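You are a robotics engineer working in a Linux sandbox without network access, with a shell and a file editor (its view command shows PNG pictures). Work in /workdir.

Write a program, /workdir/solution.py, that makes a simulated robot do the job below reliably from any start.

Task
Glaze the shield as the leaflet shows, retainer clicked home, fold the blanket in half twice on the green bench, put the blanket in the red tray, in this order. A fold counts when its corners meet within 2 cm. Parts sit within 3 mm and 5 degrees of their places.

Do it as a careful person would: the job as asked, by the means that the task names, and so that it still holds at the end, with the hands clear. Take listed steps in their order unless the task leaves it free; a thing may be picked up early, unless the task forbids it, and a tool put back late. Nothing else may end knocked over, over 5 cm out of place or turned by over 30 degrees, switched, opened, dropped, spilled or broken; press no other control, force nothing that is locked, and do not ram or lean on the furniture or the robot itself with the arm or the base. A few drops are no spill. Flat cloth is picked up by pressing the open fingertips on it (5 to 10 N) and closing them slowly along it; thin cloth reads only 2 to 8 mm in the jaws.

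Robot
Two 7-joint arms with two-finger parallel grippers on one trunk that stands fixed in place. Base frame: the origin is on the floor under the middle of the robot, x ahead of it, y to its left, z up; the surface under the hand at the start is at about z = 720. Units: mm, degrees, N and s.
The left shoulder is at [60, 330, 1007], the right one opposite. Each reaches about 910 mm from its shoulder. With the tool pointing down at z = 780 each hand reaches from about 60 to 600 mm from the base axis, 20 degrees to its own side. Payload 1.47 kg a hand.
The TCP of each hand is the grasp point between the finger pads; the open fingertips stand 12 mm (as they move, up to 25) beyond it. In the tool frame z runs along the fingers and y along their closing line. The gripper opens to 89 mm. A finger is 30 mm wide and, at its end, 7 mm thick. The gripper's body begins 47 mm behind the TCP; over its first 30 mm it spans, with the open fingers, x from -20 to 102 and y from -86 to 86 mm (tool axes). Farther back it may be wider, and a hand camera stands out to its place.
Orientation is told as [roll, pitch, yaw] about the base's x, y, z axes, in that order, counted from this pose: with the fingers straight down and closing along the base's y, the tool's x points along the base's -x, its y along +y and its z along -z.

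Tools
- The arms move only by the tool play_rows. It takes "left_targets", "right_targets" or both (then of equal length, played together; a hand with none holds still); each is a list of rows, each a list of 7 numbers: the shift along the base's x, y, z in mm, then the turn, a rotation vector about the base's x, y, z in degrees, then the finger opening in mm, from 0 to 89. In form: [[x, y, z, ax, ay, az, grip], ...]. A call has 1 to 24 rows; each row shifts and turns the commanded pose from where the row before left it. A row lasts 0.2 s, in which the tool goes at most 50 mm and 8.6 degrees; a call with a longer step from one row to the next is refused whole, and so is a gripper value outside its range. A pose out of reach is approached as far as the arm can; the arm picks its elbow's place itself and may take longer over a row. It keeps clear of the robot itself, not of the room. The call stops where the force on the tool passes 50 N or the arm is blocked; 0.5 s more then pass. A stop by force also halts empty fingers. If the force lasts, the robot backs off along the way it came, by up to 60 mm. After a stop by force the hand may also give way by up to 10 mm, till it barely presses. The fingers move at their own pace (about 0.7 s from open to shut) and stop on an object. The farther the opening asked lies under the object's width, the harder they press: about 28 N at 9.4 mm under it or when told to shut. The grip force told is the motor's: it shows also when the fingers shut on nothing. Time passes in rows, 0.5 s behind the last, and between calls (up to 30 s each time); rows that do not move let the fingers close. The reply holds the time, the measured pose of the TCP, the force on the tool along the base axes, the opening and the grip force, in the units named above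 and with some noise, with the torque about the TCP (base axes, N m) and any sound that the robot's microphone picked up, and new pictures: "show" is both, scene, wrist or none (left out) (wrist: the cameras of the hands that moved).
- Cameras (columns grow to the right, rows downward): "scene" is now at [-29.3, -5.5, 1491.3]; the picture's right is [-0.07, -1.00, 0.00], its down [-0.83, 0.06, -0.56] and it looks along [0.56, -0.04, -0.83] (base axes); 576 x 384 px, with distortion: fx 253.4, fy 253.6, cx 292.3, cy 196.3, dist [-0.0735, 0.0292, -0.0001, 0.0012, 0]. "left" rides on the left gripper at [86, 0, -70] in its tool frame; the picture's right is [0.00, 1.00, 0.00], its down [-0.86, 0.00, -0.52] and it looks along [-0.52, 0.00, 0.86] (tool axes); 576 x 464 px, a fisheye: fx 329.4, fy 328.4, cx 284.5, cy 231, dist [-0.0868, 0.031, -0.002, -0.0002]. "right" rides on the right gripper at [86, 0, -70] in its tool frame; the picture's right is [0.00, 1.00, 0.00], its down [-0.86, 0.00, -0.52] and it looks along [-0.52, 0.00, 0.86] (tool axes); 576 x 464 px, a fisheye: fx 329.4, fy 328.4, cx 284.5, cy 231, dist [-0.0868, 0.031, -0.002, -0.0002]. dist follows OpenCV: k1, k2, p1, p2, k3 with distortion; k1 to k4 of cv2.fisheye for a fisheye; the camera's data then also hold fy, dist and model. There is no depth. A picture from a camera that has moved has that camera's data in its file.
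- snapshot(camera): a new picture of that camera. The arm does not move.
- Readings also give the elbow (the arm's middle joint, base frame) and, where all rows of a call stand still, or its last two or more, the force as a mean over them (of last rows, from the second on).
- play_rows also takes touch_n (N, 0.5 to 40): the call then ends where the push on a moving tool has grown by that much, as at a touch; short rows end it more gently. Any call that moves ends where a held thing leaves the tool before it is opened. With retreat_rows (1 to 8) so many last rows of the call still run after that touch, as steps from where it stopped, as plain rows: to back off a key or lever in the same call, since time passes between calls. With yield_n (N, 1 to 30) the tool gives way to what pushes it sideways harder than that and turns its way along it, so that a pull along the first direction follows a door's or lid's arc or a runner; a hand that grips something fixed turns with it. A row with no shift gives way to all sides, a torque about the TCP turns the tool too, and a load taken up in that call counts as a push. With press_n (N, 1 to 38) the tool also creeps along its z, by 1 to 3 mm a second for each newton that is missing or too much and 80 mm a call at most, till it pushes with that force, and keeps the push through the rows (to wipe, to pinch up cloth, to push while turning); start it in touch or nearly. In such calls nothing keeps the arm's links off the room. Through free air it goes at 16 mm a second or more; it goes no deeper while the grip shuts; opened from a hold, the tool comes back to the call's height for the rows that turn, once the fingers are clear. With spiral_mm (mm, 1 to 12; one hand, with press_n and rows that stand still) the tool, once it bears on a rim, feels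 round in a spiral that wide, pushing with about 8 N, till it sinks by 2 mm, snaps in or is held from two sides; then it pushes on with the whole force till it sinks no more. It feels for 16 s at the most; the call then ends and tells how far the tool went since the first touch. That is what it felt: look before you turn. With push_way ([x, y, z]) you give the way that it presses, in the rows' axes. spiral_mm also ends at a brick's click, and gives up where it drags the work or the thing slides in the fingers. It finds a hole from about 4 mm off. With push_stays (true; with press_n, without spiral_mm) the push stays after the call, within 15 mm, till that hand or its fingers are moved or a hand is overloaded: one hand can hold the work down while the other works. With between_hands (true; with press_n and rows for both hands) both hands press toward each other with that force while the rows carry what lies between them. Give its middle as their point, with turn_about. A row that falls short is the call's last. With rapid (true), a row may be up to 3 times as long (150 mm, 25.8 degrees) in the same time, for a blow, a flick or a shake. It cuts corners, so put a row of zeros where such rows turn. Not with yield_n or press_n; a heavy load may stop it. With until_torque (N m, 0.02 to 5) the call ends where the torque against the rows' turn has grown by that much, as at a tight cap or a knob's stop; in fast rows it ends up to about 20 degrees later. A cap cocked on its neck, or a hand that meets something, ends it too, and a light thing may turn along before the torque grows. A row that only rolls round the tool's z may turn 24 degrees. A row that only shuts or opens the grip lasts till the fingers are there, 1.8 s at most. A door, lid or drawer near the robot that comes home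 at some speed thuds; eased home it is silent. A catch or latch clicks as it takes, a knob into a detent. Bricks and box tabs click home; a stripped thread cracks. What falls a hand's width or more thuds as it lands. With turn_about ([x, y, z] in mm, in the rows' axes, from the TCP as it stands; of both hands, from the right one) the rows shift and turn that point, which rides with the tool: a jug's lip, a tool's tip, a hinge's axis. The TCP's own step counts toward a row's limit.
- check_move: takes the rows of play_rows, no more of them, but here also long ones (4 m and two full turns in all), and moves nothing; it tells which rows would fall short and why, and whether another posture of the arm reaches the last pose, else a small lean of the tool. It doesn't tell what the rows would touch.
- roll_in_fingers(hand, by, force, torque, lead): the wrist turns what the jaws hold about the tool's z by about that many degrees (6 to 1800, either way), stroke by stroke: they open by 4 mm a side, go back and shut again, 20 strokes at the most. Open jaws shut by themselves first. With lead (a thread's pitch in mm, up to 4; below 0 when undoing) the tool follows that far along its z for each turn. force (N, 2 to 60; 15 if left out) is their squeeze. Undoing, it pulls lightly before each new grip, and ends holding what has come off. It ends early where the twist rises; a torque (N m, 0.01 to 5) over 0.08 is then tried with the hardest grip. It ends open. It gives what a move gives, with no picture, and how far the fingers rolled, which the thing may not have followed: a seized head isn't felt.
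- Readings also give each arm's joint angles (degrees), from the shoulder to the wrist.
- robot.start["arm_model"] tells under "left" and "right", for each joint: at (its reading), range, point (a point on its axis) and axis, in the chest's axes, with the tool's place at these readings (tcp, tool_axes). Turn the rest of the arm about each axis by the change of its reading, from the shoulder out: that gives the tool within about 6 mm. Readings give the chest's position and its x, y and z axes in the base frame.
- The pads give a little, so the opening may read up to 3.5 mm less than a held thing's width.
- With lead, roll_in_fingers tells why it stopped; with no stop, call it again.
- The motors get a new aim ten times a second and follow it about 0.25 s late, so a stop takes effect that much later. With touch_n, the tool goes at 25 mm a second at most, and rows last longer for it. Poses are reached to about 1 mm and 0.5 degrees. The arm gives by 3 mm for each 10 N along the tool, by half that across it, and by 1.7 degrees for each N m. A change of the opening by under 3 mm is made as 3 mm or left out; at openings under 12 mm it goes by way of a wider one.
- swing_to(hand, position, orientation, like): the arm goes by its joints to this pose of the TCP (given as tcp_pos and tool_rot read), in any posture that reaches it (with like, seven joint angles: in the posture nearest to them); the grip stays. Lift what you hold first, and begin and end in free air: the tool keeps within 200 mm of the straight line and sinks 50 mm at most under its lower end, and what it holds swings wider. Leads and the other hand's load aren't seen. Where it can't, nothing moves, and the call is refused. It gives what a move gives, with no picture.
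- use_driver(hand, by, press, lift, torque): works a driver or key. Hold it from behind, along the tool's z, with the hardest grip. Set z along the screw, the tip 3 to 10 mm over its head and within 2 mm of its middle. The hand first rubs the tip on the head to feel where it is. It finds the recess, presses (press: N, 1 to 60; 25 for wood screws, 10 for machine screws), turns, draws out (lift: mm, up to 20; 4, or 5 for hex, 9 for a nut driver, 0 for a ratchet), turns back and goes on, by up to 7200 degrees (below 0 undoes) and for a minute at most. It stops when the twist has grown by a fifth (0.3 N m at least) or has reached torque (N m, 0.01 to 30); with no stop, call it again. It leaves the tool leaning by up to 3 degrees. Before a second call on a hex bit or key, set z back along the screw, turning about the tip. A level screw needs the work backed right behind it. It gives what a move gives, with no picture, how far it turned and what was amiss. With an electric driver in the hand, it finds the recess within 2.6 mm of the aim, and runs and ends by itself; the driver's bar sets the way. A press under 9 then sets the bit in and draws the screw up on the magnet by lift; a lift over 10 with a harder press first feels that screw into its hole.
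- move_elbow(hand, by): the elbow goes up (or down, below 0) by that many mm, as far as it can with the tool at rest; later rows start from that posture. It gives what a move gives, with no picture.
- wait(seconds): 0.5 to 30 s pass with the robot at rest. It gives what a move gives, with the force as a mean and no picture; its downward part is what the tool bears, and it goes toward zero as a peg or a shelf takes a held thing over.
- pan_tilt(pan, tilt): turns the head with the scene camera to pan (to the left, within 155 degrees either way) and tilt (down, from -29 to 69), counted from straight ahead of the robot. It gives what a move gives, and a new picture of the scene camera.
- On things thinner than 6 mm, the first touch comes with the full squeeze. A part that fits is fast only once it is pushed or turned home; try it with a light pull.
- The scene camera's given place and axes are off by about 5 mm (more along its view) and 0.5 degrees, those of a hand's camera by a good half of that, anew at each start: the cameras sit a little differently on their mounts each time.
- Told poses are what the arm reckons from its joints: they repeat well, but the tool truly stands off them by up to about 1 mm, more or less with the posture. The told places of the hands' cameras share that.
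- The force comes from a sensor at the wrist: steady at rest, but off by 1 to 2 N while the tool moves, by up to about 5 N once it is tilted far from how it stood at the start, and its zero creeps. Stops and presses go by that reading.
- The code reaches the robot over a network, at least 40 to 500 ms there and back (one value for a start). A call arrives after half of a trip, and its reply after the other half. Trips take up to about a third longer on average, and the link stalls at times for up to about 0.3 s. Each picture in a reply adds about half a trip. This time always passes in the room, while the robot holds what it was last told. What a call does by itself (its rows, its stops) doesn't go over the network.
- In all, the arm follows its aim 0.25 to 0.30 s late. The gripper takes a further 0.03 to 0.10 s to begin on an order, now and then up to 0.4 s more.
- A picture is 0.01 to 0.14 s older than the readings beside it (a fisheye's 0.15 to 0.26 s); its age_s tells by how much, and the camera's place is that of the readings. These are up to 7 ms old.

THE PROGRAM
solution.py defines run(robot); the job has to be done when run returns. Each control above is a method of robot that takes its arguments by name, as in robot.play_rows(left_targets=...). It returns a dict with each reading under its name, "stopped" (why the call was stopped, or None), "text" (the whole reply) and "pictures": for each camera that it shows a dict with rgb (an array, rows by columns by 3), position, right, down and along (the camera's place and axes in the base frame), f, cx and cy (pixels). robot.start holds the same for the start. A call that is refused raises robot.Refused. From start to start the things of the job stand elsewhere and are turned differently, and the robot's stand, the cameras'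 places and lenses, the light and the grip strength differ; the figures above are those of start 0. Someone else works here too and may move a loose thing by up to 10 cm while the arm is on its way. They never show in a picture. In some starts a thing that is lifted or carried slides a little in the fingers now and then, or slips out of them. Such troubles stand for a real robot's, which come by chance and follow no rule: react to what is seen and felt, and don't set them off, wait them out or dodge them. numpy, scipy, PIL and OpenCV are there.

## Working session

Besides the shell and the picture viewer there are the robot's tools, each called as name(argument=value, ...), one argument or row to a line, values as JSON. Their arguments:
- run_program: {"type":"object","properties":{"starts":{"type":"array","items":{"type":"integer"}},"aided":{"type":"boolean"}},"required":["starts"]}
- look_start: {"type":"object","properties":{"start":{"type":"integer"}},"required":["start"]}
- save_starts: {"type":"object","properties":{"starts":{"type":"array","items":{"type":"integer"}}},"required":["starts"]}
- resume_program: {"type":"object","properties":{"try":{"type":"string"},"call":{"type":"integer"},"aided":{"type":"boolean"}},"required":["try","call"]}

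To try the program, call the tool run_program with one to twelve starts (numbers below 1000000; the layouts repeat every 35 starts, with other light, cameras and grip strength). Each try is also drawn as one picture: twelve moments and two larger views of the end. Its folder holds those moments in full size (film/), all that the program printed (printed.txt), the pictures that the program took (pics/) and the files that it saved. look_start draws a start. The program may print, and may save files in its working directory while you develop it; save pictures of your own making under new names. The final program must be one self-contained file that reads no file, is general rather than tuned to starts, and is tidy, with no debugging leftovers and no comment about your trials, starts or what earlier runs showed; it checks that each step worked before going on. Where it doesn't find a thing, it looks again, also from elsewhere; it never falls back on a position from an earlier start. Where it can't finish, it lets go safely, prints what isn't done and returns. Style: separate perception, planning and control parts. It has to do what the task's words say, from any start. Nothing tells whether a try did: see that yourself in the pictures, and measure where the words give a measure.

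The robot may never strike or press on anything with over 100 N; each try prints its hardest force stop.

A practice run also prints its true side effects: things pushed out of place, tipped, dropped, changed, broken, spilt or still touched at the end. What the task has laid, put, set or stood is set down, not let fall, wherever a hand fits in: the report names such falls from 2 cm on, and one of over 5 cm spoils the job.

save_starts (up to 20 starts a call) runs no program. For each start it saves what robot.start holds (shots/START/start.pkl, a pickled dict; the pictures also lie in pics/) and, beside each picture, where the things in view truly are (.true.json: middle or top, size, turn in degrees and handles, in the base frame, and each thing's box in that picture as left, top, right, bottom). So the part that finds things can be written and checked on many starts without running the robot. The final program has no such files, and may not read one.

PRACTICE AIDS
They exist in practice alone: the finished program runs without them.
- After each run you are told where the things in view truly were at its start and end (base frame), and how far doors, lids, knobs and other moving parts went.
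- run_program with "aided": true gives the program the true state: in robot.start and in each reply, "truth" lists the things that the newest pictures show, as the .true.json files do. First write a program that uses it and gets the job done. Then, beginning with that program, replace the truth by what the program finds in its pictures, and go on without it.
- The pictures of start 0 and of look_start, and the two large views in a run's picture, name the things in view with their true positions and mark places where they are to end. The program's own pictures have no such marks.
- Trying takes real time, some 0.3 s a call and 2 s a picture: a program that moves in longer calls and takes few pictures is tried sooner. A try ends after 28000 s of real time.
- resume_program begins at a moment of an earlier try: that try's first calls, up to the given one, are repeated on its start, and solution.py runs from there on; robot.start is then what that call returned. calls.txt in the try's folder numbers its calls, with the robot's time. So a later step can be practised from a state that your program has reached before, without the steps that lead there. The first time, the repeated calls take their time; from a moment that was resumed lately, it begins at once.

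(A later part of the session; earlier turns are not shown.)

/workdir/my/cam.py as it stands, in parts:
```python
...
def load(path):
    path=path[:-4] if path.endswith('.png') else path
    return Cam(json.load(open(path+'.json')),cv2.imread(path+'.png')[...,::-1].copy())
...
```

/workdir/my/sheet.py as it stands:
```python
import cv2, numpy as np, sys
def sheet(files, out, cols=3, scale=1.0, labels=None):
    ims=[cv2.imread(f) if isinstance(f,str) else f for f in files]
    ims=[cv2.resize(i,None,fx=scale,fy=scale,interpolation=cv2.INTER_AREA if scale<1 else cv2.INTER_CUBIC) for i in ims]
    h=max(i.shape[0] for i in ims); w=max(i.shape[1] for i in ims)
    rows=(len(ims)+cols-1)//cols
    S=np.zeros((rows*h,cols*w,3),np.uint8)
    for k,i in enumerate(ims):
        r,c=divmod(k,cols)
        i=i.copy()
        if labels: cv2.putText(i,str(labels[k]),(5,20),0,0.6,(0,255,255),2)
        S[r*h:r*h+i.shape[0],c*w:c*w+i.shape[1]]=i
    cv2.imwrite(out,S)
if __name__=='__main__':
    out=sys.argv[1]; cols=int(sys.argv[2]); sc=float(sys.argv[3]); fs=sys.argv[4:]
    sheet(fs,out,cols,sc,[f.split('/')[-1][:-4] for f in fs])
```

run_program(
  starts=[0,2,3,8],
  aided=true,
)

```text
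start 0: the program ran to its end; ended at 35 s after 14 calls; force stops 0; side effects: none; picture: runs/005_start0/film.png
truly, at the start (base frame, mm): cover lens middle [377.0, 225.0, 733.0], turned -5.0 degrees; cover lens middle [385.0, 390.0, 733.0], turned 0.0 degrees; filter lens middle [394.0, 313.0, 733.0], turned -3.0 degrees; lens retainer middle [421.0, 121.0, 726.0], turned 42.0 degrees; blanket middle [597.0, -117.0, 742.0], its own corners [[621.0, -40.0, 721.0], [708.0, -153.0, 722.0], [467.0, -163.0, 721.0], [516.0, -3.0, 721.0]], 23% lying open; green bench top [645.0, -20.0, 720.0], turned -90.0 degrees; blanket tray top [560.0, -410.0, 724.0], turned -90.0 degrees; red tray middle [560.0, -410.0, 737.0], turned -90.0 degrees; hand shield middle [656.0, 315.0, 744.0], turned -90.0 degrees
truly, at the end (base frame, mm): cover lens middle [377.0, 225.0, 733.0], turned -5.0 degrees; cover lens middle [385.0, 390.0, 733.0], turned 0.0 degrees; filter lens middle [394.0, 313.0, 733.0], turned -3.0 degrees; lens retainer middle [421.0, 121.0, 726.0], turned 42.0 degrees; blanket middle [428.0, -65.0, 739.0], its own corners [[543.0, 3.0, 723.0], [495.0, -108.0, 722.0], [539.0, -102.0, 721.0], [359.0, 12.0, 721.0]], 21% lying open; green bench top [645.0, -20.0, 720.0], turned -90.0 degrees; blanket tray top [560.0, -410.0, 724.0], turned -90.0 degrees; hand shield middle [656.0, 315.0, 744.0], turned -90.0 degrees
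], [708.0, -148.0, 730.0], [465.0, -163.0, 721.0], [531.0, -13.0, 721.0]] 0.22 782.0 wall 26.0
up right t 8.8 p [595.3, -117.4, 895.8] r [0.1, 0.0, -0.1] F [0.3, 0.0, -0.8] w 7.0 18.7 q [17.5, 24.0, 4.9, 97.3, -2.2, 58.8, -156.8] stop None
 cloth [[632.0, -52.0, 725.0], [681.0, -160.0, 820.0], [554.0, -123.0, 721.0], [539.0, -64.0, 770.0]] 0.13 924.0 wall 43.0
up right t 12.0 p [546.6, -66.7, 1150.6] r [0.1, 0.0, 0.0] F [0.0, 0.2, -0.6] w 7.0 19.3 q [22.1, 20.9, 9.3, 59.5, -3.3, 99.8, -149.7] stop None
 cloth [[583.0, -7.0, 978.0], [633.0, -109.0, 1074.0], [524.0, -100.0, 928.0], [491.0, -9.0, 1026.0]] 0.12 1179.0 wall 64.7
 cloth [[584.0, -8.0, 978.0], [633.0, -111.0, 1076.0], [525.0, -95.0, 929.0], [491.0, -13.0, 1025.0]] 0.12 1178.0 wall 79.0
wait right t 15.0 p [546.7, -66.9, 1150.5] r [0.1, 0.0, -0.1] F [0.3, 0.3, -0.5] w 7.0 18.8 q [22.1, 20.9, 9.3, 59.5, -3.3, 99.8, -149.7] stop None
 cloth [[584.0, -8.0, 978.0], [633.0, -111.0, 1076.0], [525.0, -95.0, 929.0], [491.0, -13.0, 1025.0]] 0.12 1178.0 wall 81.7
 left t 22.3 p [546.8, 213.0, 929.8] r [-69.9, -0.1, -0.1] F [0.3, 0.3, -0.4] w 89.0 0.0 q [-11.3, 20.9, -1.2, 115.5, 67.6, 84.0, 132.4] stop None
 cloth [[585.0, -8.0, 978.0], [633.0, -111.0, 1076.0], [525.0, -95.0, 929.0], [491.0, -13.0, 1025.0]] 0.12 1178.0 wall 121.9
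time_s: 22.3
left_tcp_pos: [546.8, 213.0, 929.8]
left_tool_rot: [-69.9, -0.1, -0.1]
left_force: [0.3, 0.3, -0.4]
left_ft_torque: [-0.07, 0.03, -0.06]
left_grip_width: 89.0
left_gripper_force: 0.0
left_joint angles: [-11.3, 20.9, -1.2, 115.5, 67.6, 84.0, 132.4]
left_elbow: [210.1, 360.9, 1262.0]
right_tcp_pos: [546.7, -67.0, 1150.5]
right_tool_rot: [0.1, 0.0, -0.1]
right_force: [-0.1, 0.5, -0.7]
right_ft_torque: [-0.08, -0.02, 0.01]
right_grip_width: 7.0
right_gripper_force: 18.8
right_joint angles: [22.1, 20.9, 9.3, 59.5, -3.3, 99.8, -149.7]
right_elbow: [197.9, -265.0, 1262.0]
chest position: [0.1, -0.0, 1007.1]
chest axes: [[1.0, 0.0, 0.0], [0.0, 1.0, 0.0], [0.0, 0.0, 1.0]]
head pan, tilt: [-4.3, 56.1]
 cloth [[715.0, -5.0, 850.0], [766.0, -111.0, 949.0], [654.0, -91.0, 800.0], [622.0, -11.0, 897.0]] 0.13 1050.0 wall 149.3
 cloth [[539.0, 3.0, 724.0], [496.0, -106.0, 725.0], [540.0, -101.0, 721.0], [362.0, 12.0, 721.0]] 0.19 791.0 wall 179.8
 cloth [[543.0, 3.0, 723.0], [496.0, -107.0, 722.0], [539.0, -102.0, 721.0], [359.0, 12.0, 721.0]] 0.21 800.0 wall 197.3
 cloth [[543.0, 3.0, 723.0], [495.0, -108.0, 722.0], [539.0, -102.0, 721.0], [359.0, 12.0, 721.0]] 0.21 805.0 wall 205.1

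start 2: the program ran to its end; ended at 29 s after 14 calls; force stops 0; side effects: none; picture: runs/005_start2/film.png
truly, at the start (base frame, mm): cover lens middle [441.0, 328.0, 733.0], turned 0.0 degrees; cover lens middle [437.0, 484.0, 733.0], turned -4.0 degrees; filter lens middle [443.0, 403.0, 733.0], turned 4.0 degrees; lens retainer middle [491.0, 211.0, 726.0], turned 3.0 degrees; blanket middle [612.0, -17.0, 739.0], its own corners [[651.0, 53.0, 721.0], [747.0, -46.0, 721.0], [519.0, -109.0, 721.0], [543.0, 121.0, 722.0]], 33% lying open; green bench top [695.0, 80.0, 720.0], turned -90.0 degrees; blanket tray top [610.0, -310.0, 724.0], turned -90.0 degrees; hand shield middle [706.0, 415.0, 744.0], turned -90.0 degrees
truly, at the end (base frame, mm): cover lens middle [441.0, 328.0, 733.0], turned 0.0 degrees; cover lens middle [437.0, 484.0, 733.0], turned -4.0 degrees; filter lens middle [443.0, 403.0, 733.0], turned 4.0 degrees; lens retainer middle [491.0, 211.0, 726.0], turned 3.0 degrees; blanket middle [446.0, 24.0, 739.0], its own corners [[468.0, 70.0, 721.0], [561.0, 25.0, 721.0], [458.0, -77.0, 722.0], [422.0, 8.0, 721.0]], 19% lying open; green bench top [695.0, 80.0, 720.0], turned -90.0 degrees; blanket tray top [610.0, -310.0, 724.0], turned -90.0 degrees; hand shield middle [706.0, 415.0, 744.0], turned -90.0 degrees
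None
 cloth [[650.0, 50.0, 721.0], [749.0, -55.0, 721.0], [527.0, -102.0, 721.0], [540.0, 123.0, 722.0]] 0.3 773.0 wall 36.4
up right t 13.1 p [610.9, -18.0, 898.0] r [0.1, 0.0, -0.1] F [0.0, 0.2, -0.7] w 6.0 7.3 q [23.7, 35.7, 8.1, 78.8, -5.1, 65.7, -147.5] stop None
 cloth [[619.0, 34.0, 750.0], [683.0, -36.0, 740.0], [570.0, -84.0, 722.0], [576.0, -24.0, 731.0]] 0.13 916.0 wall 47.9
up right t 15.9 p [569.1, 25.6, 1114.0] r [0.1, -0.2, -0.1] F [0.0, -0.1, -0.4] w 6.0 7.5 q [32.3, 45.6, 9.9, 25.5, -7.5, 109.0, -143.1] stop None
 cloth [[572.0, 87.0, 966.0], [638.0, 17.0, 949.0], [569.0, -35.0, 885.0], [533.0, 26.0, 946.0]] 0.13 1132.0 wall 66.4
 cloth [[574.0, 79.0, 965.0], [637.0, 13.0, 949.0], [567.0, -36.0, 884.0], [532.0, 23.0, 945.0]] 0.12 1131.0 wall 76.4
wait right t 18.5 p [568.8, 25.5, 1113.2] r [0.1, -0.1, -0.1] F [-0.1, 0.0, -0.3] w 6.0 7.0 q [32.3, 45.6, 9.9, 25.6, -7.5, 109.0, -143.1] stop None
 cloth [[574.0, 79.0, 965.0], [637.0, 13.0, 949.0], [567.0, -36.0, 884.0], [532.0, 23.0, 945.0]] 0.12 1131.0 wall 77.9
 left t 20.7 p [562.5, 312.8, 929.7] r [-70.2, 0.2, -0.2] F [-0.6, -0.5, -0.1] w 88.8 0.2 q [-25.1, 28.8, 2.0, 103.5, 58.9, 92.4, 133.3] stop None
 cloth [[574.0, 79.0, 965.0], [638.0, 13.0, 949.0], [567.0, -35.0, 884.0], [532.0, 23.0, 946.0]] 0.13 1132.0 wall 87.6
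time_s: 20.7
left_tcp_pos: [562.5, 312.8, 929.7]
left_tool_rot: [-70.2, 0.2, -0.2]
left_force: [-0.6, -0.5, -0.1]
left_ft_torque: [0.03, -0.07, 0.06]
left_grip_width: 88.8
left_gripper_force: 0.2
left_joint angles: [-25.1, 28.8, 2.0, 103.5, 58.9, 92.4, 133.3]
left_elbow: [230.1, 408.0, 1239.1]
right_tcp_pos: [568.9, 25.3, 1113.5]
right_tool_rot: [0.1, -0.1, -0.1]
right_force: [0.3, 0.4, -0.2]
right_ft_torque: [-0.05, 0.04, -0.01]
right_grip_width: 6.0
right_gripper_force: 7.2
right_joint angles: [32.7, 46.1, 8.9, 24.5, -6.7, 109.5, -143.3]
right_elbow: [264.0, -189.9, 1172.9]
chest position: [0.0, -0.1, 1007.0]
chest axes: [[1.0, -0.0001, 0.0], [0.0001, 1.0, 0.0], [0.0, 0.0, 1.0]]
head pan, tilt: [5.3, 53.0]
 cloth [[580.0, 87.0, 957.0], [643.0, 14.0, 940.0], [573.0, -39.0, 877.0], [545.0, 23.0, 938.0]] 0.13 1124.0 wall 95.9
 cloth [[467.0, 66.0, 721.0], [560.0, 23.0, 722.0], [464.0, -66.0, 721.0], [421.0, 16.0, 721.0]] 0.17 781.0 wall 124.0
 cloth [[468.0, 70.0, 721.0], [561.0, 25.0, 721.0], [458.0, -77.0, 722.0], [422.0, 8.0, 721.0]] 0.19 787.0 wall 131.9
 cloth [[468.0, 70.0, 721.0], [561.0, 25.0, 721.0], [458.0, -77.0, 722.0], [422.0, 8.0, 721.0]] 0.19 787.0 wall 141.0

start 3: the program ran to its end; ended at 26 s after 14 calls; force stops 0; side effects: none; picture: runs/005_start3/film.png
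truly, at the start (base frame, mm): cover lens middle [397.0, 322.0, 733.0], turned 0.0 degrees; cover lens middle [378.0, 491.0, 733.0], turned -3.0 degrees; filter lens middle [385.0, 405.0, 733.0], turned 0.0 degrees; lens retainer middle [469.0, 208.0, 726.0], turned -16.0 degrees; blanket middle [582.0, -11.0, 739.0], its own corners [[601.0, 52.0, 721.0], [700.0, -44.0, 724.0], [485.0, -77.0, 721.0], [461.0, 114.0, 721.0]], 32% lying open; green bench top [645.0, 80.0, 720.0], turned -90.0 degrees; blanket tray top [560.0, -310.0, 724.0], turned -90.0 degrees; hand shield middle [656.0, 415.0, 744.0], turned -90.0 degrees; red tray middle [560.0, -310.0, 737.0], turned -90.0 degrees
truly, at the end (base frame, mm): cover lens middle [397.0, 322.0, 733.0], turned 0.0 degrees; cover lens middle [378.0, 491.0, 733.0], turned -3.0 degrees; filter lens middle [385.0, 405.0, 733.0], turned 0.0 degrees; lens retainer middle [469.0, 208.0, 726.0], turned -16.0 degrees; blanket middle [419.0, 41.0, 741.0], its own corners [[485.0, 24.0, 721.0], [430.0, -50.0, 721.0], [486.0, -15.0, 722.0], [400.0, 56.0, 721.0]], 18% lying open; green bench top [645.0, 80.0, 720.0], turned -90.0 degrees; blanket tray top [560.0, -310.0, 724.0], turned -90.0 degrees; hand shield middle [656.0, 415.0, 744.0], turned -90.0 degrees
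th [[616.0, 39.0, 721.0], [703.0, -64.0, 721.0], [492.0, -68.0, 721.0], [474.0, 111.0, 721.0]] 0.31 784.0 wall 17.2
up right t 8.1 p [580.9, -13.1, 894.9] r [0.2, 0.2, 0.1] F [0.1, 0.2, -0.5] w 5.2 19.9 q [22.9, 31.1, 10.7, 86.9, -5.9, 62.7, -145.2] stop None
 cloth [[620.0, -27.0, 724.0], [587.0, -92.0, 766.0], [582.0, -17.0, 721.0], [563.0, 55.0, 721.0]] 0.14 925.0 wall 30.5
up right t 12.6 p [531.7, 36.9, 1149.3] r [0.4, -0.6, 0.1] F [-0.1, 0.1, -1.6] w 5.2 19.5 q [26.0, 50.2, 73.0, 20.1, -59.8, 120.8, -131.5] stop None
 cloth [[586.0, 25.0, 969.0], [537.0, -32.0, 1016.0], [569.0, 3.0, 943.0], [500.0, 56.0, 930.0]] 0.12 1179.0 wall 59.9
 cloth [[584.0, 27.0, 971.0], [534.0, -32.0, 1018.0], [571.0, 2.0, 945.0], [500.0, 59.0, 932.0]] 0.12 1181.0 wall 71.5
wait right t 15.3 p [531.3, 36.7, 1151.0] r [0.6, -0.7, 0.0] F [0.1, 0.1, -0.7] w 5.2 19.3 q [26.0, 50.1, 73.1, 20.0, -59.9, 120.8, -131.5] stop None
 cloth [[584.0, 27.0, 971.0], [534.0, -32.0, 1018.0], [571.0, 2.0, 945.0], [500.0, 59.0, 932.0]] 0.12 1181.0 wall 73.1
 left t 17.5 p [532.2, 319.3, 929.9] r [-69.9, -0.1, -0.1] F [0.1, -0.1, 0.0] w 88.8 0.1 q [-27.2, 24.4, 2.1, 109.8, 57.5, 92.3, 130.7] stop None
 cloth [[583.0, 28.0, 970.0], [534.0, -33.0, 1018.0], [571.0, 4.0, 945.0], [501.0, 57.0, 932.0]] 0.12 1181.0 wall 83.9
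time_s: 17.5
left_tcp_pos: [532.2, 319.3, 929.9]
left_tool_rot: [-69.9, -0.1, -0.1]
left_force: [0.1, -0.1, 0.0]
left_ft_torque: [0.02, -0.01, -0.01]
left_grip_width: 88.8
left_gripper_force: 0.1
left_joint angles: [-27.2, 24.4, 2.1, 109.8, 57.5, 92.3, 130.7]
left_elbow: [210.8, 406.0, 1251.9]
right_tcp_pos: [531.5, 36.5, 1151.1]
right_tool_rot: [0.6, -0.7, 0.0]
right_force: [-0.1, 0.1, -1.0]
right_ft_torque: [-0.02, 0.01, 0.01]
right_grip_width: 5.2
right_gripper_force: 19.4
right_joint angles: [25.9, 50.2, 73.4, 20.1, -60.0, 120.8, -131.4]
right_elbow: [248.9, -182.2, 1183.0]
chest position: [0.1, -0.0, 1007.1]
chest axes: [[1.0, -0.0001, 0.0], [0.0001, 1.0, 0.0], [0.0, 0.0, 1.0]]
head pan, tilt: [6.4, 55.8]
 cloth [[583.0, 28.0, 970.0], [535.0, -33.0, 1018.0], [571.0, 1.0, 945.0], [501.0, 59.0, 932.0]] 0.12 1181.0 wall 92.3
 cloth [[492.0, 20.0, 721.0], [433.0, -41.0, 721.0], [487.0, -12.0, 722.0], [402.0, 45.0, 720.0]] 0.16 792.0 wall 124.4
 cloth [[485.0, 24.0, 721.0], [430.0, -50.0, 721.0], [487.0, -15.0, 722.0], [400.0, 56.0, 721.0]] 0.18 796.0 wall 138.9
 cloth [[485.0, 24.0, 721.0], [430.0, -50.0, 721.0], [486.0, -15.0, 722.0], [400.0, 56.0, 721.0]] 0.18 798.0 wall 148.5

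start 8: the program ran to its end; ended at 26 s after 14 calls; force stops 0; side effects: none; picture: runs/005_start8/film.png
truly, at the start (base frame, mm): cover lens middle [485.0, 270.0, 733.0], turned 0.0 degrees; cover lens middle [488.0, 443.0, 733.0], turned 0.0 degrees; filter lens middle [488.0, 348.0, 733.0], turned 3.0 degrees; lens retainer middle [495.0, 165.0, 726.0], turned 4.0 degrees; blanket middle [649.0, -25.0, 738.0], its own corners [[675.0, 23.0, 721.0], [769.0, -68.0, 725.0], [571.0, -74.0, 721.0], [516.0, 112.0, 721.0]], 34% lying open; green bench top [745.0, 30.0, 720.0], turned -90.0 degrees; blanket tray top [660.0, -360.0, 724.0], turned -90.0 degrees; hand shield middle [756.0, 365.0, 744.0], turned -90.0 degrees
truly, at the end (base frame, mm): cover lens middle [485.0, 270.0, 733.0], turned 0.0 degrees; cover lens middle [488.0, 443.0, 733.0], turned 0.0 degrees; filter lens middle [488.0, 348.0, 733.0], turned 3.0 degrees; lens retainer middle [495.0, 165.0, 726.0], turned 4.0 degrees; blanket middle [470.0, 14.0, 738.0], its own corners [[530.0, 32.0, 721.0], [570.0, -33.0, 721.0], [521.0, -25.0, 721.0], [474.0, 9.0, 721.0]], 21% lying open; green bench top [745.0, 30.0, 720.0], turned -90.0 degrees; blanket tray top [660.0, -360.0, 724.0], turned -90.0 degrees; hand shield middle [756.0, 365.0, 744.0], turned -90.0 degrees
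 stop None
 cloth [[689.0, 14.0, 721.0], [769.0, -77.0, 725.0], [573.0, -67.0, 727.0], [528.0, 105.0, 721.0]] 0.31 774.0 wall 27.2
up right t 10.2 p [646.4, -25.3, 893.4] r [0.0, 0.1, -0.1] F [0.0, -0.1, -0.2] w 7.9 27.0 q [27.9, 42.6, -0.7, 67.7, 0.6, 69.7, -152.8] stop None
 cloth [[675.0, 6.0, 765.0], [717.0, -68.0, 743.0], [651.0, -37.0, 721.0], [597.0, -9.0, 721.0]] 0.13 907.0 wall 43.3
up right t 12.6 p [613.7, 8.1, 1064.4] r [0.0, 0.1, 0.0] F [-0.1, -0.1, -0.9] w 7.9 27.9 q [31.1, 52.5, 1.3, 21.8, -1.0, 105.8, -148.4] stop None
 cloth [[642.0, 41.0, 936.0], [683.0, -30.0, 911.0], [627.0, -1.0, 885.0], [566.0, 7.0, 880.0]] 0.12 1078.0 wall 61.2
 cloth [[643.0, 39.0, 937.0], [683.0, -32.0, 912.0], [630.0, -4.0, 884.0], [567.0, 7.0, 881.0]] 0.13 1078.0 wall 71.5
wait right t 15.2 p [614.0, 7.7, 1064.8] r [0.1, 0.0, 0.0] F [-0.1, -0.1, -0.6] w 7.9 27.1 q [31.1, 52.4, 1.3, 21.9, -1.0, 105.7, -148.4] stop None
 cloth [[643.0, 39.0, 937.0], [683.0, -32.0, 912.0], [630.0, -4.0, 884.0], [567.0, 7.0, 881.0]] 0.13 1078.0 wall 73.0
 left t 17.5 p [599.3, 305.5, 929.6] r [-69.7, 0.0, 0.0] F [-0.2, -0.4, 0.0] w 88.8 0.1 q [-22.4, 33.6, 1.4, 95.8, 60.5, 92.0, 136.3] stop None
 cloth [[645.0, 36.0, 937.0], [683.0, -32.0, 912.0], [632.0, -5.0, 884.0], [568.0, 8.0, 881.0]] 0.13 1079.0 wall 84.3
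time_s: 17.5
left_tcp_pos: [599.3, 305.5, 929.6]
left_tool_rot: [-69.7, 0.0, 0.0]
left_force: [-0.2, -0.4, 0.0]
left_ft_torque: [0.03, -0.01, 0.01]
left_grip_width: 88.8
left_gripper_force: 0.1
left_joint angles: [-22.4, 33.6, 1.4, 95.8, 60.5, 92.0, 136.3]
left_elbow: [250.9, 407.0, 1222.0]
right_tcp_pos: [614.1, 7.7, 1065.2]
right_tool_rot: [0.1, 0.0, -0.1]
right_force: [0.2, -0.1, -0.7]
right_ft_torque: [0.03, 0.03, 0.02]
right_grip_width: 7.9
right_gripper_force: 26.7
right_joint angles: [31.1, 52.5, 1.2, 21.6, -0.9, 105.8, -148.4]
right_elbow: [285.9, -193.1, 1144.0]
chest position: [0.2, 0.0, 1006.9]
chest axes: [[1.0, -0.0001, -0.0001], [0.0001, 1.0, 0.0], [0.0001, 0.0, 1.0]]
head pan, tilt: [1.2, 51.1]
 cloth [[645.0, 39.0, 934.0], [685.0, -31.0, 909.0], [633.0, -4.0, 881.0], [570.0, 8.0, 878.0]] 0.12 1076.0 wall 92.9
 cloth [[526.0, 32.0, 721.0], [570.0, -29.0, 721.0], [522.0, -16.0, 721.0], [474.0, 15.0, 720.0]] 0.19 779.0 wall 125.5
 cloth [[530.0, 32.0, 721.0], [570.0, -33.0, 721.0], [521.0, -26.0, 721.0], [475.0, 9.0, 721.0]] 0.21 783.0 wall 135.8
 cloth [[530.0, 32.0, 721.0], [570.0, -33.0, 721.0], [521.0, -25.0, 721.0], [474.0, 9.0, 721.0]] 0.21 779.0 wall 144.9
```

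```bash
cd /workdir; ls runs/005_start0/pics/*.png | tr '\n' ' '; python3 -c "
import cv2,sys,glob
sys.path.insert(0,'my')
from sheet import sheet
fs=[]
for r in ('005_start0','005_start3'):
    f=sorted(glob.glob(f'runs/{r}/pics/*.png'))
    fs+=[f[4],f[5],f[6],f[-1]]
sheet(fs,'my/a.png',4,0.85,[f[-13:] for f in fs])
"
```

```text
runs/005_start0/pics/000_left.png runs/005_start0/pics/000_right.png runs/005_start0/pics/000_scene.png runs/005_start0/pics/006_scene.png runs/005_start0/pics/008_scene.png runs/005_start0/pics/011_left.png runs/005_start0/pics/012_right.png runs/005_start0/pics/014_right.png runs/005_start0/pics/014_scene.png runs/005_start0/pics/016_right.png runs/005_start0/pics/016_scene.png 
```

View /workdir/my/a.png

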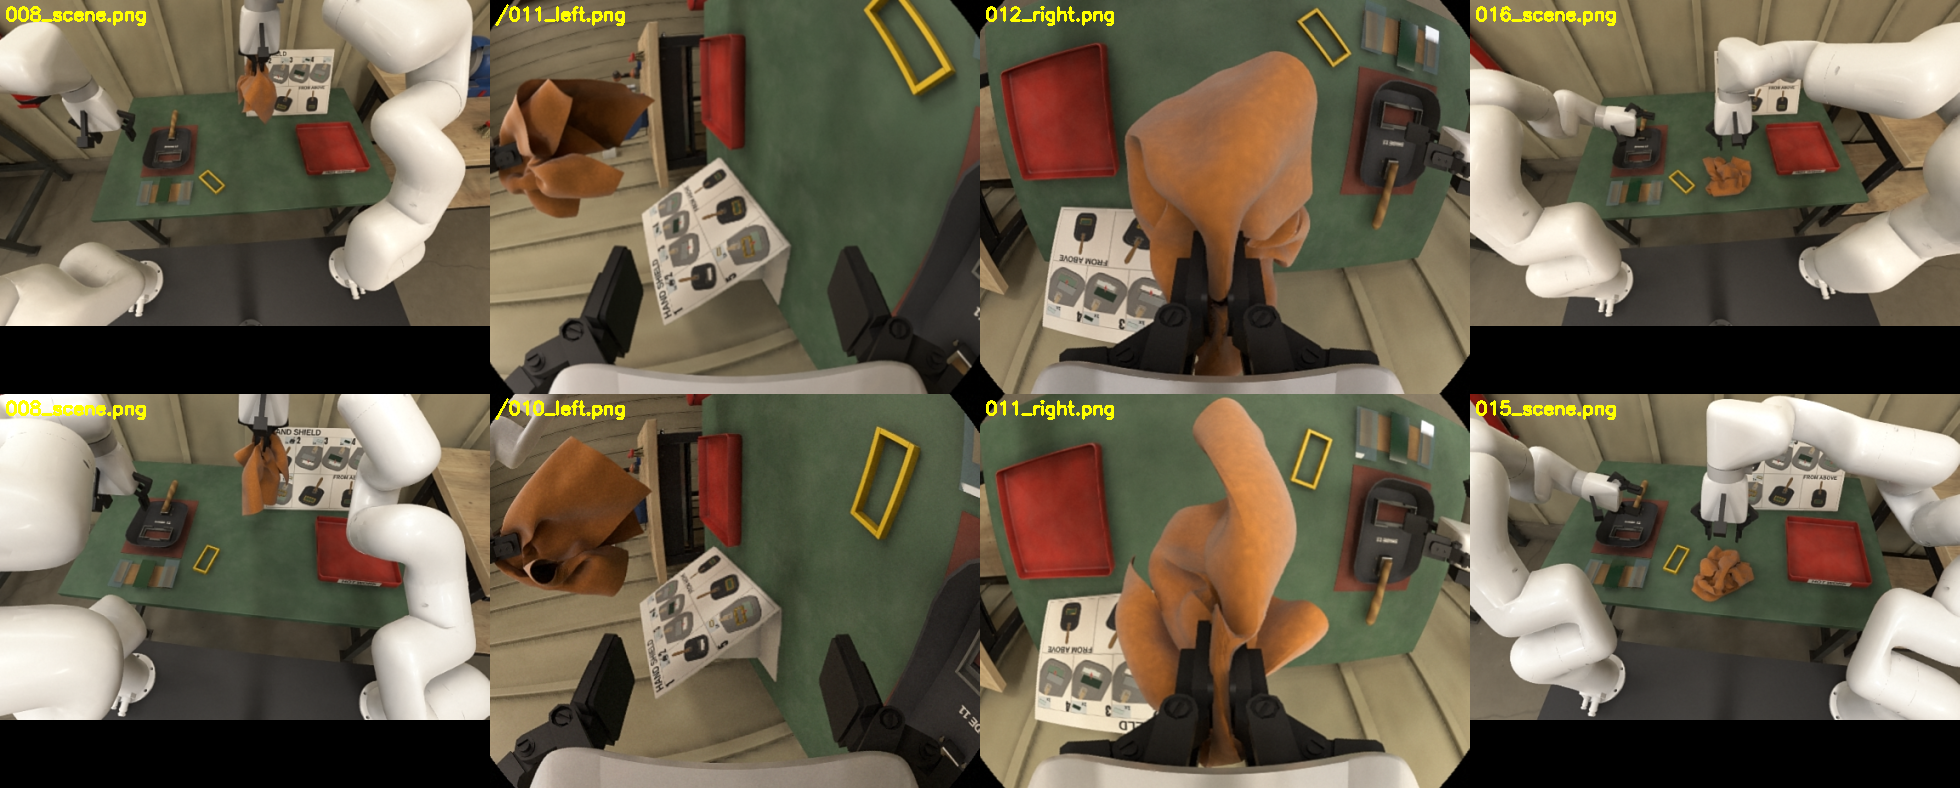

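View /workdir/runs/005_start0/film.png

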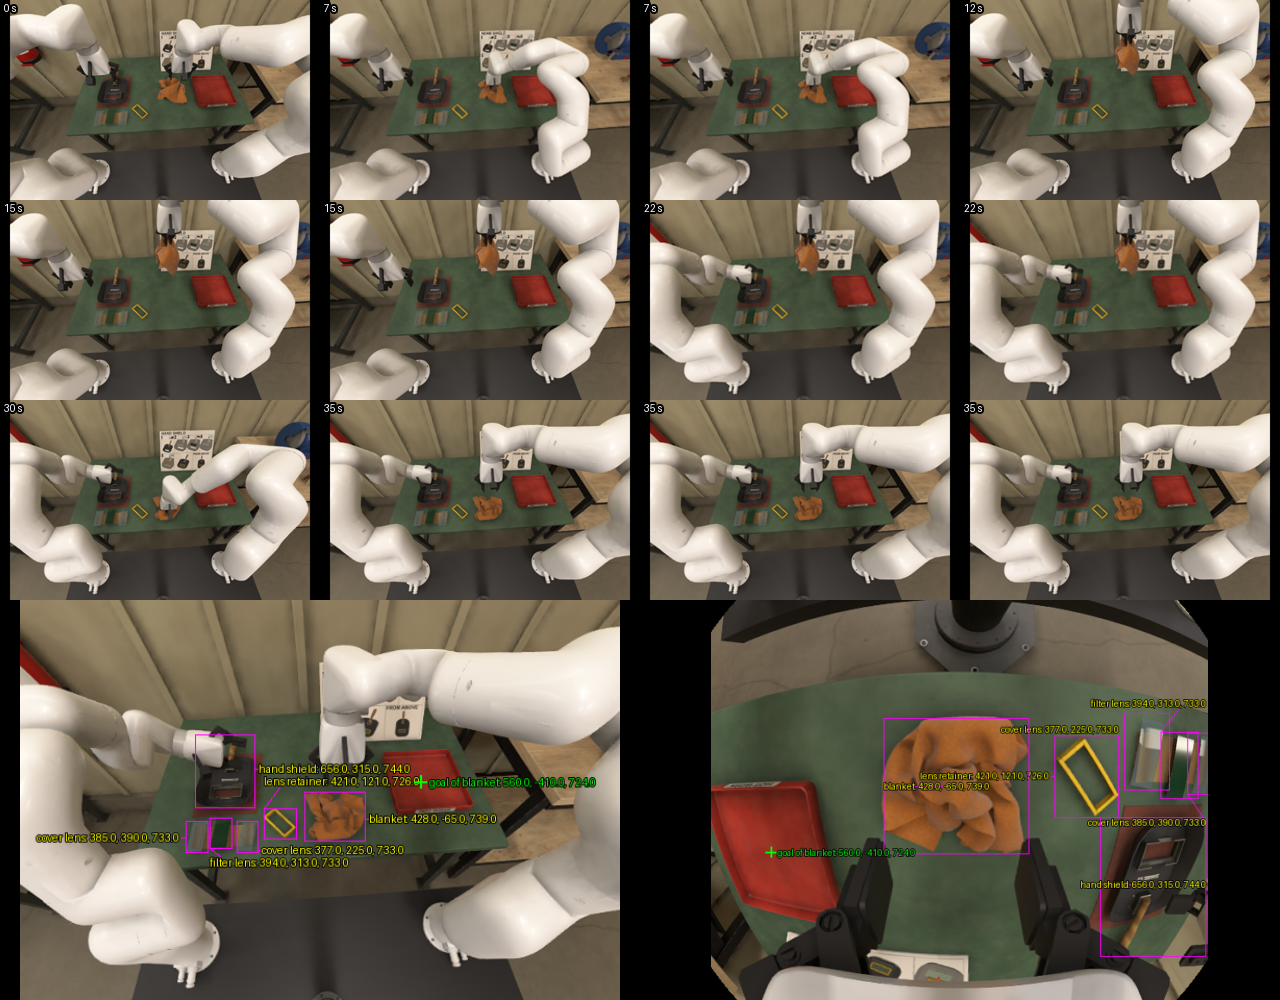

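```bash
cd /workdir; cat > my/kin.py <<'E'
import numpy as np, pickle
from scipy.spatial.transform import Rotation as Rot
R0 = np.diag([-1.0, 1.0, -1.0])
def rpy(r=0, p=0, y=0):
    return Rot.from_euler('xyz', [r, p, y], degrees=True).as_matrix() @ R0
class Kin:
    def __init__(s, m, chest=(0,0,1007)):
        s.at=np.array(m['at']); s.lim=np.array(m['range']); s.pt=np.array(m['point'])+chest; s.ax=np.array(m['axis']); s.ax/=np.linalg.norm(s.ax,axis=1)[:,None]
        s.tcp=np.array(m['tcp'])+chest; s.R=np.array(m['tool_axes']).T
    def fk(s,q):
        R=np.eye(3);t=np.zeros(3);P=[];A=[]
        Rs=Rot.from_rotvec(s.ax*np.radians(np.array(q)-s.at)[:,None]).as_matrix()
        for i in range(7):
            P.append(R@s.pt[i]+t);A.append(R@s.ax[i])
            t=t+R@(s.pt[i]-Rs[i]@s.pt[i]); R=R@Rs[i]
        return R@s.tcp+t,R@s.R,np.array(P),np.array(A)
    def ik(s,p,R,q0,it=150,pref=None):
        q=np.array(q0,float)
        for _ in range(it):
            x,Rq,P,A=s.fk(q)
            e=np.r_[(p-x)/300,Rot.from_matrix(R@Rq.T).as_rotvec()]
            J=np.r_[np.cross(A,x-P).T/300,A.T]
            Ji=J.T@np.linalg.inv(J@J.T+1e-3*np.eye(6))
            dq=Ji@e
            if pref is not None and _<it-20: dq+=(np.eye(7)-Ji@J)@np.radians(pref-q)*0.1*np.array([0,0,1,0,0,0,0])[2]
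            dq*=min(1,0.25/(np.abs(dq).max()+1e-9))
            q=np.clip(q+np.degrees(dq),s.lim[:,0]+2,s.lim[:,1]-2)
        return q,np.linalg.norm(e[:3])*300,np.degrees(np.linalg.norm(e[3:]))
S=pickle.load(open('/workdir/shots/0/start.pkl','rb'))
K={h:Kin(S['arm_model'][h]) for h in ('left','right')}
if __name__=='__main__':
    np.set_printoptions(precision=1,suppress=True,linewidth=200)
    for h in K:
        x,R,P,A=K[h].fk(np.zeros(7)); print(h,x,'\n',R,'\n',np.c_[P,A])
    print(K['left'].fk([-11.3, 20.9, -1.2, 115.5, 67.6, 84.0, 132.4])[0])
E
python3 my/kin.py; python3 -c "
import pickle
for k in range(35):
    s=pickle.load(open(f'shots/{k}/start.pkl','rb')); print(k,s['left_joint angles'],s['right_joint angles'],s['pictures']['scene']['f'],s['pictures']['left']['f'],s['pictures']['left']['rgb'].shape[:2],s['pictures']['scene']['rgb'].shape[:2])
" | head -20
```

```text
left [ -41.   330.  1889.4] 
 [[-1. -0.  0.]
 [ 0. -1.  0.]
 [ 0.  0.  1.]] 
 [[  60.   330.  1007.     0.     0.    -1. ]
 [  60.   330.  1007.     0.     1.     0. ]
 [  60.   330.  1300.     0.     0.    -1. ]
 [ 112.5  330.  1300.    -0.     1.     0. ]
 [  35.1  330.  1642.5   -0.     0.    -1. ]
 [  35.1  330.  1642.5    0.     1.     0. ]
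 [ -40.9  330.  1739.6   -0.    -0.    -1. ]]
right [ -40.9 -330.1 1889.4] 
 [[-1.  0. -0.]
 [-0. -1.  0.]
 [-0.  0.  1.]] 
 [[  60.  -330.  1007.     0.     0.     1. ]
 [  60.  -330.  1007.    -0.     1.     0. ]
 [  60.  -330.  1300.     0.     0.     1. ]
 [ 112.5 -330.  1300.    -0.     1.    -0. ]
 [  35.  -330.  1642.6   -0.    -0.     1. ]
 [  35.  -330.  1642.6   -0.     1.     0. ]
 [ -41.  -330.  1739.6   -0.     0.     1. ]]
[546.8 212.9 930. ]
0 [36.0, -25.5, -15.9, 123.6, -6.9, 81.2, -157.2] [20.6, -0.9, 4.8, 116.1, 0.1, 64.7, -154.6] 253.4 329.4 (464, 576) (384, 576)
1 [82.5, -37.5, -50.1, 127.5, -28.3, 79.9, -135.6] [30.4, -4.8, 0.1, 109.2, 0.0, 75.6, -149.4] 312.5 329.4 (464, 576) (384, 576)
2 [-65.1, -18.0, 46.5, 116.2, 13.4, 76.7, 156.7] [30.0, -6.0, 11.9, 108.4, 1.2, 77.5, -138.4] 308.6 329.4 (464, 576) (384, 576)
3 [-62.8, -23.6, 39.5, 120.7, 15.1, 78.3, 151.0] [27.2, 7.3, 12.3, 98.8, -1.6, 74.1, -140.2] 311.1 329.4 (464, 576) (384, 576)
4 [-31.2, -26.6, 11.2, 123.7, 5.1, 82.5, 158.1] [15.0, 18.2, 23.8, 85.5, -7.4, 77.8, -140.7] 286.4 329.4 (464, 576) (384, 576)
5 [60.7, -27.6, -33.3, 120.2, -14.8, 83.7, -147.8] [29.1, -3.4, 1.1, 119.0, 0.1, 64.4, -149.9] 281.9 329.4 (464, 576) (384, 576)
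6 [65.6, -38.6, -47.2, 122.1, -27.2, 86.7, -152.9] [23.7, -0.8, 4.5, 103.7, 0.1, 77.0, -151.8] 276.7 329.4 (464, 576) (384, 576)
7 [38.0, -21.1, -15.7, 123.6, -5.8, 76.8, -155.4] [-54.4, 40.6, 90.8, 103.2, -41.1, 80.5, -135.2] 280.7 329.4 (464, 576) (384, 576)
8 [-59.3, -24.1, 44.3, 123.6, 17.3, 74.8, 157.7] [36.5, -8.7, 4.0, 110.3, 0.6, 78.4, -139.7] 316.2 329.4 (464, 576) (384, 576)
9 [106.3, -46.2, -82.6, 104.3, -46.1, 85.4, -148.2] [20.7, -2.5, 5.0, 110.7, 0.2, 71.7, -154.4] 302.8 329.4 (464, 576) (384, 576)
10 [-49.2, -26.6, 35.1, 121.2, 15.0, 81.3, 160.7] [24.6, 3.7, 12.1, 100.6, -0.9, 75.8, -143.2] 252.2 329.4 (464, 576) (384, 576)
11 [82.6, -42.8, -46.4, 123.0, -29.3, 89.5, -134.9] [-12.2, 23.1, 44.3, 93.5, -16.9, 70.3, -144.4] 237.7 329.4 (464, 576) (384, 576)
12 [73.9, -31.2, -61.9, 125.5, -28.7, 72.6, -154.8] [52.8, -9.0, -24.0, 120.9, -3.9, 67.4, -149.4] 261.8 329.4 (464, 576) (384, 576)
13 [-53.6, -34.2, 41.8, 130.1, 22.6, 77.8, 157.9] [6.5, 5.6, 22.1, 103.3, -2.2, 71.4, -150.7] 253.1 329.4 (464, 576) (384, 576)
14 [108.1, -37.9, -88.9, 105.0, -38.8, 78.8, -151.7] [7.9, 7.4, 23.1, 106.5, -3.2, 66.8, -148.0] 318.3 329.4 (464, 576) (384, 576)
15 [63.1, -41.0, -35.6, 126.0, -22.5, 89.4, -145.0] [-64.6, 27.9, 93.1, 111.6, -29.4, 72.3, -141.4] 316.6 329.4 (464, 576) (384, 576)
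16 [-88.6, 54.9, 119.2, 112.6, -46.2, 98.5, -143.1] [30.9, 1.2, 3.7, 102.4, 0.0, 76.5, -145.3] 316.8 329.4 (464, 576) (384, 576)
17 [39.7, -14.8, -14.0, 117.3, -3.7, 77.2, -153.1] [32.0, -6.0, -2.9, 118.1, -0.3, 67.9, -150.8] 264.8 329.4 (464, 576) (384, 576)
18 [-79.4, -26.3, 52.0, 112.8, 20.6, 84.5, 147.3] [30.3, 2.6, 5.1, 106.1, -0.2, 71.3, -144.5] 296.5 329.4 (464, 576) (384, 576)
19 [-60.4, -24.6, 25.3, 124.8, 10.6, 77.9, 140.5] [23.1, 22.3, 18.6, 86.7, -7.3, 72.2, -137.4] 294.1 329.4 (464, 576) (384, 576)
```

```bash
cd /workdir; cat > src/base1.py <<'E'
import time, os, pickle
import numpy as np
import cv2
from scipy.spatial.transform import Rotation as Rot
np.set_printoptions(precision=1, suppress=True, linewidth=200)
T0 = time.time()
START = int(os.getcwd().split('start')[-1].split('_')[0]) if 'start' in os.getcwd() else -1
def log(*a):
    with open('log.txt', 'a') as f: print(*a, file=f)
R0 = np.diag([-1.0, 1.0, -1.0])
def rpy(r=0, p=0, y=0):
    return Rot.from_euler('xyz', [r, p, y], degrees=True).as_matrix() @ R0
def to_rpy(R):
    return Rot.from_matrix(R @ R0).as_euler('xyz', degrees=True)
def unit(v):
    v = np.array(v, float); return v / np.linalg.norm(v)
def frame(z, x):
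    z = unit(z); x = np.array(x, float); x = unit(x - z * (x @ z))
    return np.c_[x, np.cross(z, x), z]
def rotz(a): return Rot.from_euler('z', a, degrees=True).as_matrix()
SIDE = {'left': 1, 'right': -1}
class Kin:
    def __init__(s, m, chest):
        s.at=np.array(m['at']); s.lim=np.array(m['range']); s.pt=np.array(m['point'])+chest; s.ax=np.array(m['axis']); s.ax/=np.linalg.norm(s.ax,axis=1)[:,None]
        s.tcp=np.array(m['tcp'])+chest; s.R=np.array(m['tool_axes']).T
    def fk(s,q):
        R=np.eye(3);t=np.zeros(3);P=[];A=[]
        Rs=Rot.from_rotvec(s.ax*np.radians(np.array(q)-s.at)[:,None]).as_matrix()
        for i in range(7):
            P.append(R@s.pt[i]+t);A.append(R@s.ax[i])
            t=t+R@(s.pt[i]-Rs[i]@s.pt[i]); R=R@Rs[i]
        return R@s.tcp+t,R@s.R,np.array(P),np.array(A)

class Bot:
    def __init__(s, robot):
        s.r = robot; s.last = robot.start
        s.grip = {h: float(robot.start[h + '_grip_width']) for h in ('left', 'right')}
    def pos(s, h): return np.array(s.last[h + '_tcp_pos'], float)
    def rot(s, h): return rpy(*s.last[h + '_tool_rot'])
    def play(s, **k):
        s.last = s.r.play_rows(**k)
        if s.last['stopped']: log('STOP', s.last['stopped'])
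        return s.last
    def path(s, ways, step=40, turn=8, tail=0, **k):
        """ways: hand -> list of (p, R, g), same length"""
        rows = {h: [] for h in ways}
        cur = {h: (s.pos(h), s.rot(h)) for h in ways}
        for i in range(len(next(iter(ways.values())))):
            plan = {}; n = 1
            for h in ways:
                p, R, g = ways[h][i]
                p = cur[h][0] if p is None else np.array(p, float); R = cur[h][1] if R is None else R
                d = p - cur[h][0]; w = Rot.from_matrix(R @ cur[h][1].T).as_rotvec(degrees=True)
                g0 = s.grip[h]
                if g is not None: s.grip[h] = g
                plan[h] = (d, w, g0); cur[h] = (p, R)
                n = max(n, int(np.ceil(np.linalg.norm(d) / step)), int(np.ceil(np.linalg.norm(w) / turn)))
            for h, (d, w, g0) in plan.items():
                rows[h] += [[*map(float, d / n), *map(float, w / n), float(s.grip[h])]] * n
        for h in rows: rows[h] += [[0] * 6 + [float(s.grip[h])]] * tail
        n = len(next(iter(rows.values())))
        for i in range(0, n, 24):
            kk = dict(k)
            if i + 24 < n: kk.pop('show', None)
            r = s.play(**{h + '_targets': rows[h][i:i + 24] for h in rows}, **kk)
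            if r['stopped']: break
        return s.last
    def move(s, goals, **k):
        return s.path({h: [g] for h, g in goals.items()}, **k)
    def go(s, h, p=None, R=None, g=None, **k):
        return s.move({h: (p, R, g)}, **k)
    def swing(s, h, p, R, like=None):
        k = {} if like is None else {'like': [float(v) for v in like]}
        s.last = s.r.swing_to(hand=h, position=[float(v) for v in p], orientation=[float(v) for v in to_rpy(R)], **k)
        return s.last
    def snap(s, c):
        r = s.r.snapshot(camera=c)
        if 'truth' in r: s.last['truth'] = r['truth']
        return r
    def tell(s, h, tag=''):
        L = s.last
        log(tag, h, 't', L['time_s'], 'p', L[h + '_tcp_pos'], 'r', L[h + '_tool_rot'], 'F', L[h + '_force'], 'w', L[h + '_grip_width'], L[h + '_gripper_force'], 'q', np.round(L[h + '_joint angles']).astype(int), 'stop', L['stopped'])
    def truth(s, name):
        return [t for t in s.last.get('truth', []) if t['name'] == name]
    def cloth(s, tag=''):
        t = s.truth('blanket')
        if t: log(tag, 'cloth', np.array(t[0]['own_corners']).astype(int).tolist(), t[0]['lies_open'], t[0]['top_z'], 'wall %.0f' % (time.time() - T0))
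        return np.array(t[0]['own_corners']) if t else None
    def still(s, hs, n=2, **k):
        return s.play(**{h + '_targets': [[0] * 6 + [s.grip[h]]] * n for h in hs}, **k)
    def shut(s, hs, to=0, rate=8, **k):
        g = {h: s.grip[h] for h in hs}
        n = int(np.ceil((max(g.values()) - to) / rate))
        for h in hs: s.grip[h] = to
        return s.play(**{h + '_targets': [[0] * 6 + [float(v)] for v in np.linspace(g[h], to, n + 1)[1:]] + [[0] * 6 + [to]] for h in hs}, **k)
E
cat > src/ex3.py <<'E'
def motion_test(robot):
    b = Bot(robot)
    b.swing('left', [400, 30, 850], rpy(0, 0, 180), like=[30, 10, 0, 120, 0, 50, 0]); b.tell('left', 'swing'); log(b.last['text'])
    b.play(left_targets=[[0, 0, 45, 0, 0, 0, 89]] * 3); b.tell('left', '+135')
    b.play(left_targets=[[0, 0, 0, 0, 0, 0, 89]] * 1); b.tell('left', '0')
    b.play(left_targets=[[0, 0, 0, 0, 0, 0, 89]] * 2); b.tell('left', '0')
    b.play(left_targets=[[0, 0, -45, 0, 0, 8, 89]] * 3); b.tell('left', '-135')
    b.play(left_targets=[[0, 0, 0, 0, 0, 0, 89]] * 1); b.tell('left', '0')
    b.play(left_targets=[[0, 0, 0, 0, 0, -8, 89]] * 3 + [[0, 0, 0, 0, 0, 0, 89]] * 2); b.tell('left', 'back')
    for i in range(3):
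        b.play(left_targets=[[0.3, 0, 0, 0, 0, 0.2, 89]]); b.tell('left', '+.3')
    for g in (89, 70, 50, 30, 15, 0):
        b.go('left', [370, 0, 752], rpy(0, 0, 180), g, tail=2); b.tell('left', 'above')
        b.go('left', [370, 0, 725], step=2, touch_n=3); b.tell('left', 'touch %d' % g)
        b.still(['left'], 2); b.tell('left', 'still')
    log(b.last['text'])
    b.go('left', [370, 0, 800], rpy(0, 0, 180), 50, show='wrist')

def run(robot):
    if START == 0: return motion_test(robot)
    b = Bot(robot)
    c = np.array(b.truth('blanket')[0]['centre']); C = b.cloth()
    A = C[3]; d = unit((c - A)[:2]); a = np.degrees(np.arctan2(d[1], d[0]))
    across = START in (2, 3, 22)
    yaw = (a if across else a + 90) % 180
    g = A[:2] + d * (28 if across else 32)
    log('yaw', yaw, a)
    b.move({'right': ([420, -350, 1000], rpy(0, 0, 0), None)})
    b.swing('left', [*g, 850], rpy(0, 0, yaw), like=[30, 10, 0, 120, 0, 50, yaw - 150]); b.tell('left')
    b.go('left', [*g, 752], g=45, tail=1, show='wrist'); b.tell('left')
    b.go('left', [*g, 735], step=5, touch_n=4); b.tell('left', 'touch')
    b.shut(['left'], press_n=7, show='wrist'); b.tell('left', 'shut'); b.cloth()
    b.go('left', [*g, 850], step=30, show='wrist'); b.tell('left', 'up'); b.cloth()
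    Rt = Rot.from_rotvec(unit([-0.7, -0.7, 0]) * 55, degrees=True).as_matrix()
    H = np.array([480, c[1] + 20, 1330])
    b.go('left', H, Rt @ rpy(0, 0, yaw), step=35, tail=4); b.tell('left', 'hang'); b.cloth()
    b.snap('scene'); b.cloth()
    b.swing('right', [330, c[1] - 260, 1050], frame([0.35, 0.8, 0.5], [0, 0, 1])); b.tell('right'); b.cloth()
    b.snap('right')
    b.path({'left': [([720, c[1] + 20, 1230], None, None), ([330, c[1] + 20, 760], rpy(0, 0, yaw), None)]}, step=35, show='scene'); b.tell('left', 'laid'); b.cloth()
    b.go('left', g=50); b.cloth()
    b.go('left', [400, 300, 1000], step=45, show='scene'); b.cloth()
    b.swing('right', [560, c[1], 1000], rpy(0, 20, 0)); b.snap('right'); b.cloth()
E
cat src/base1.py src/ex3.py > solution.py
```

```text
(no output)
```

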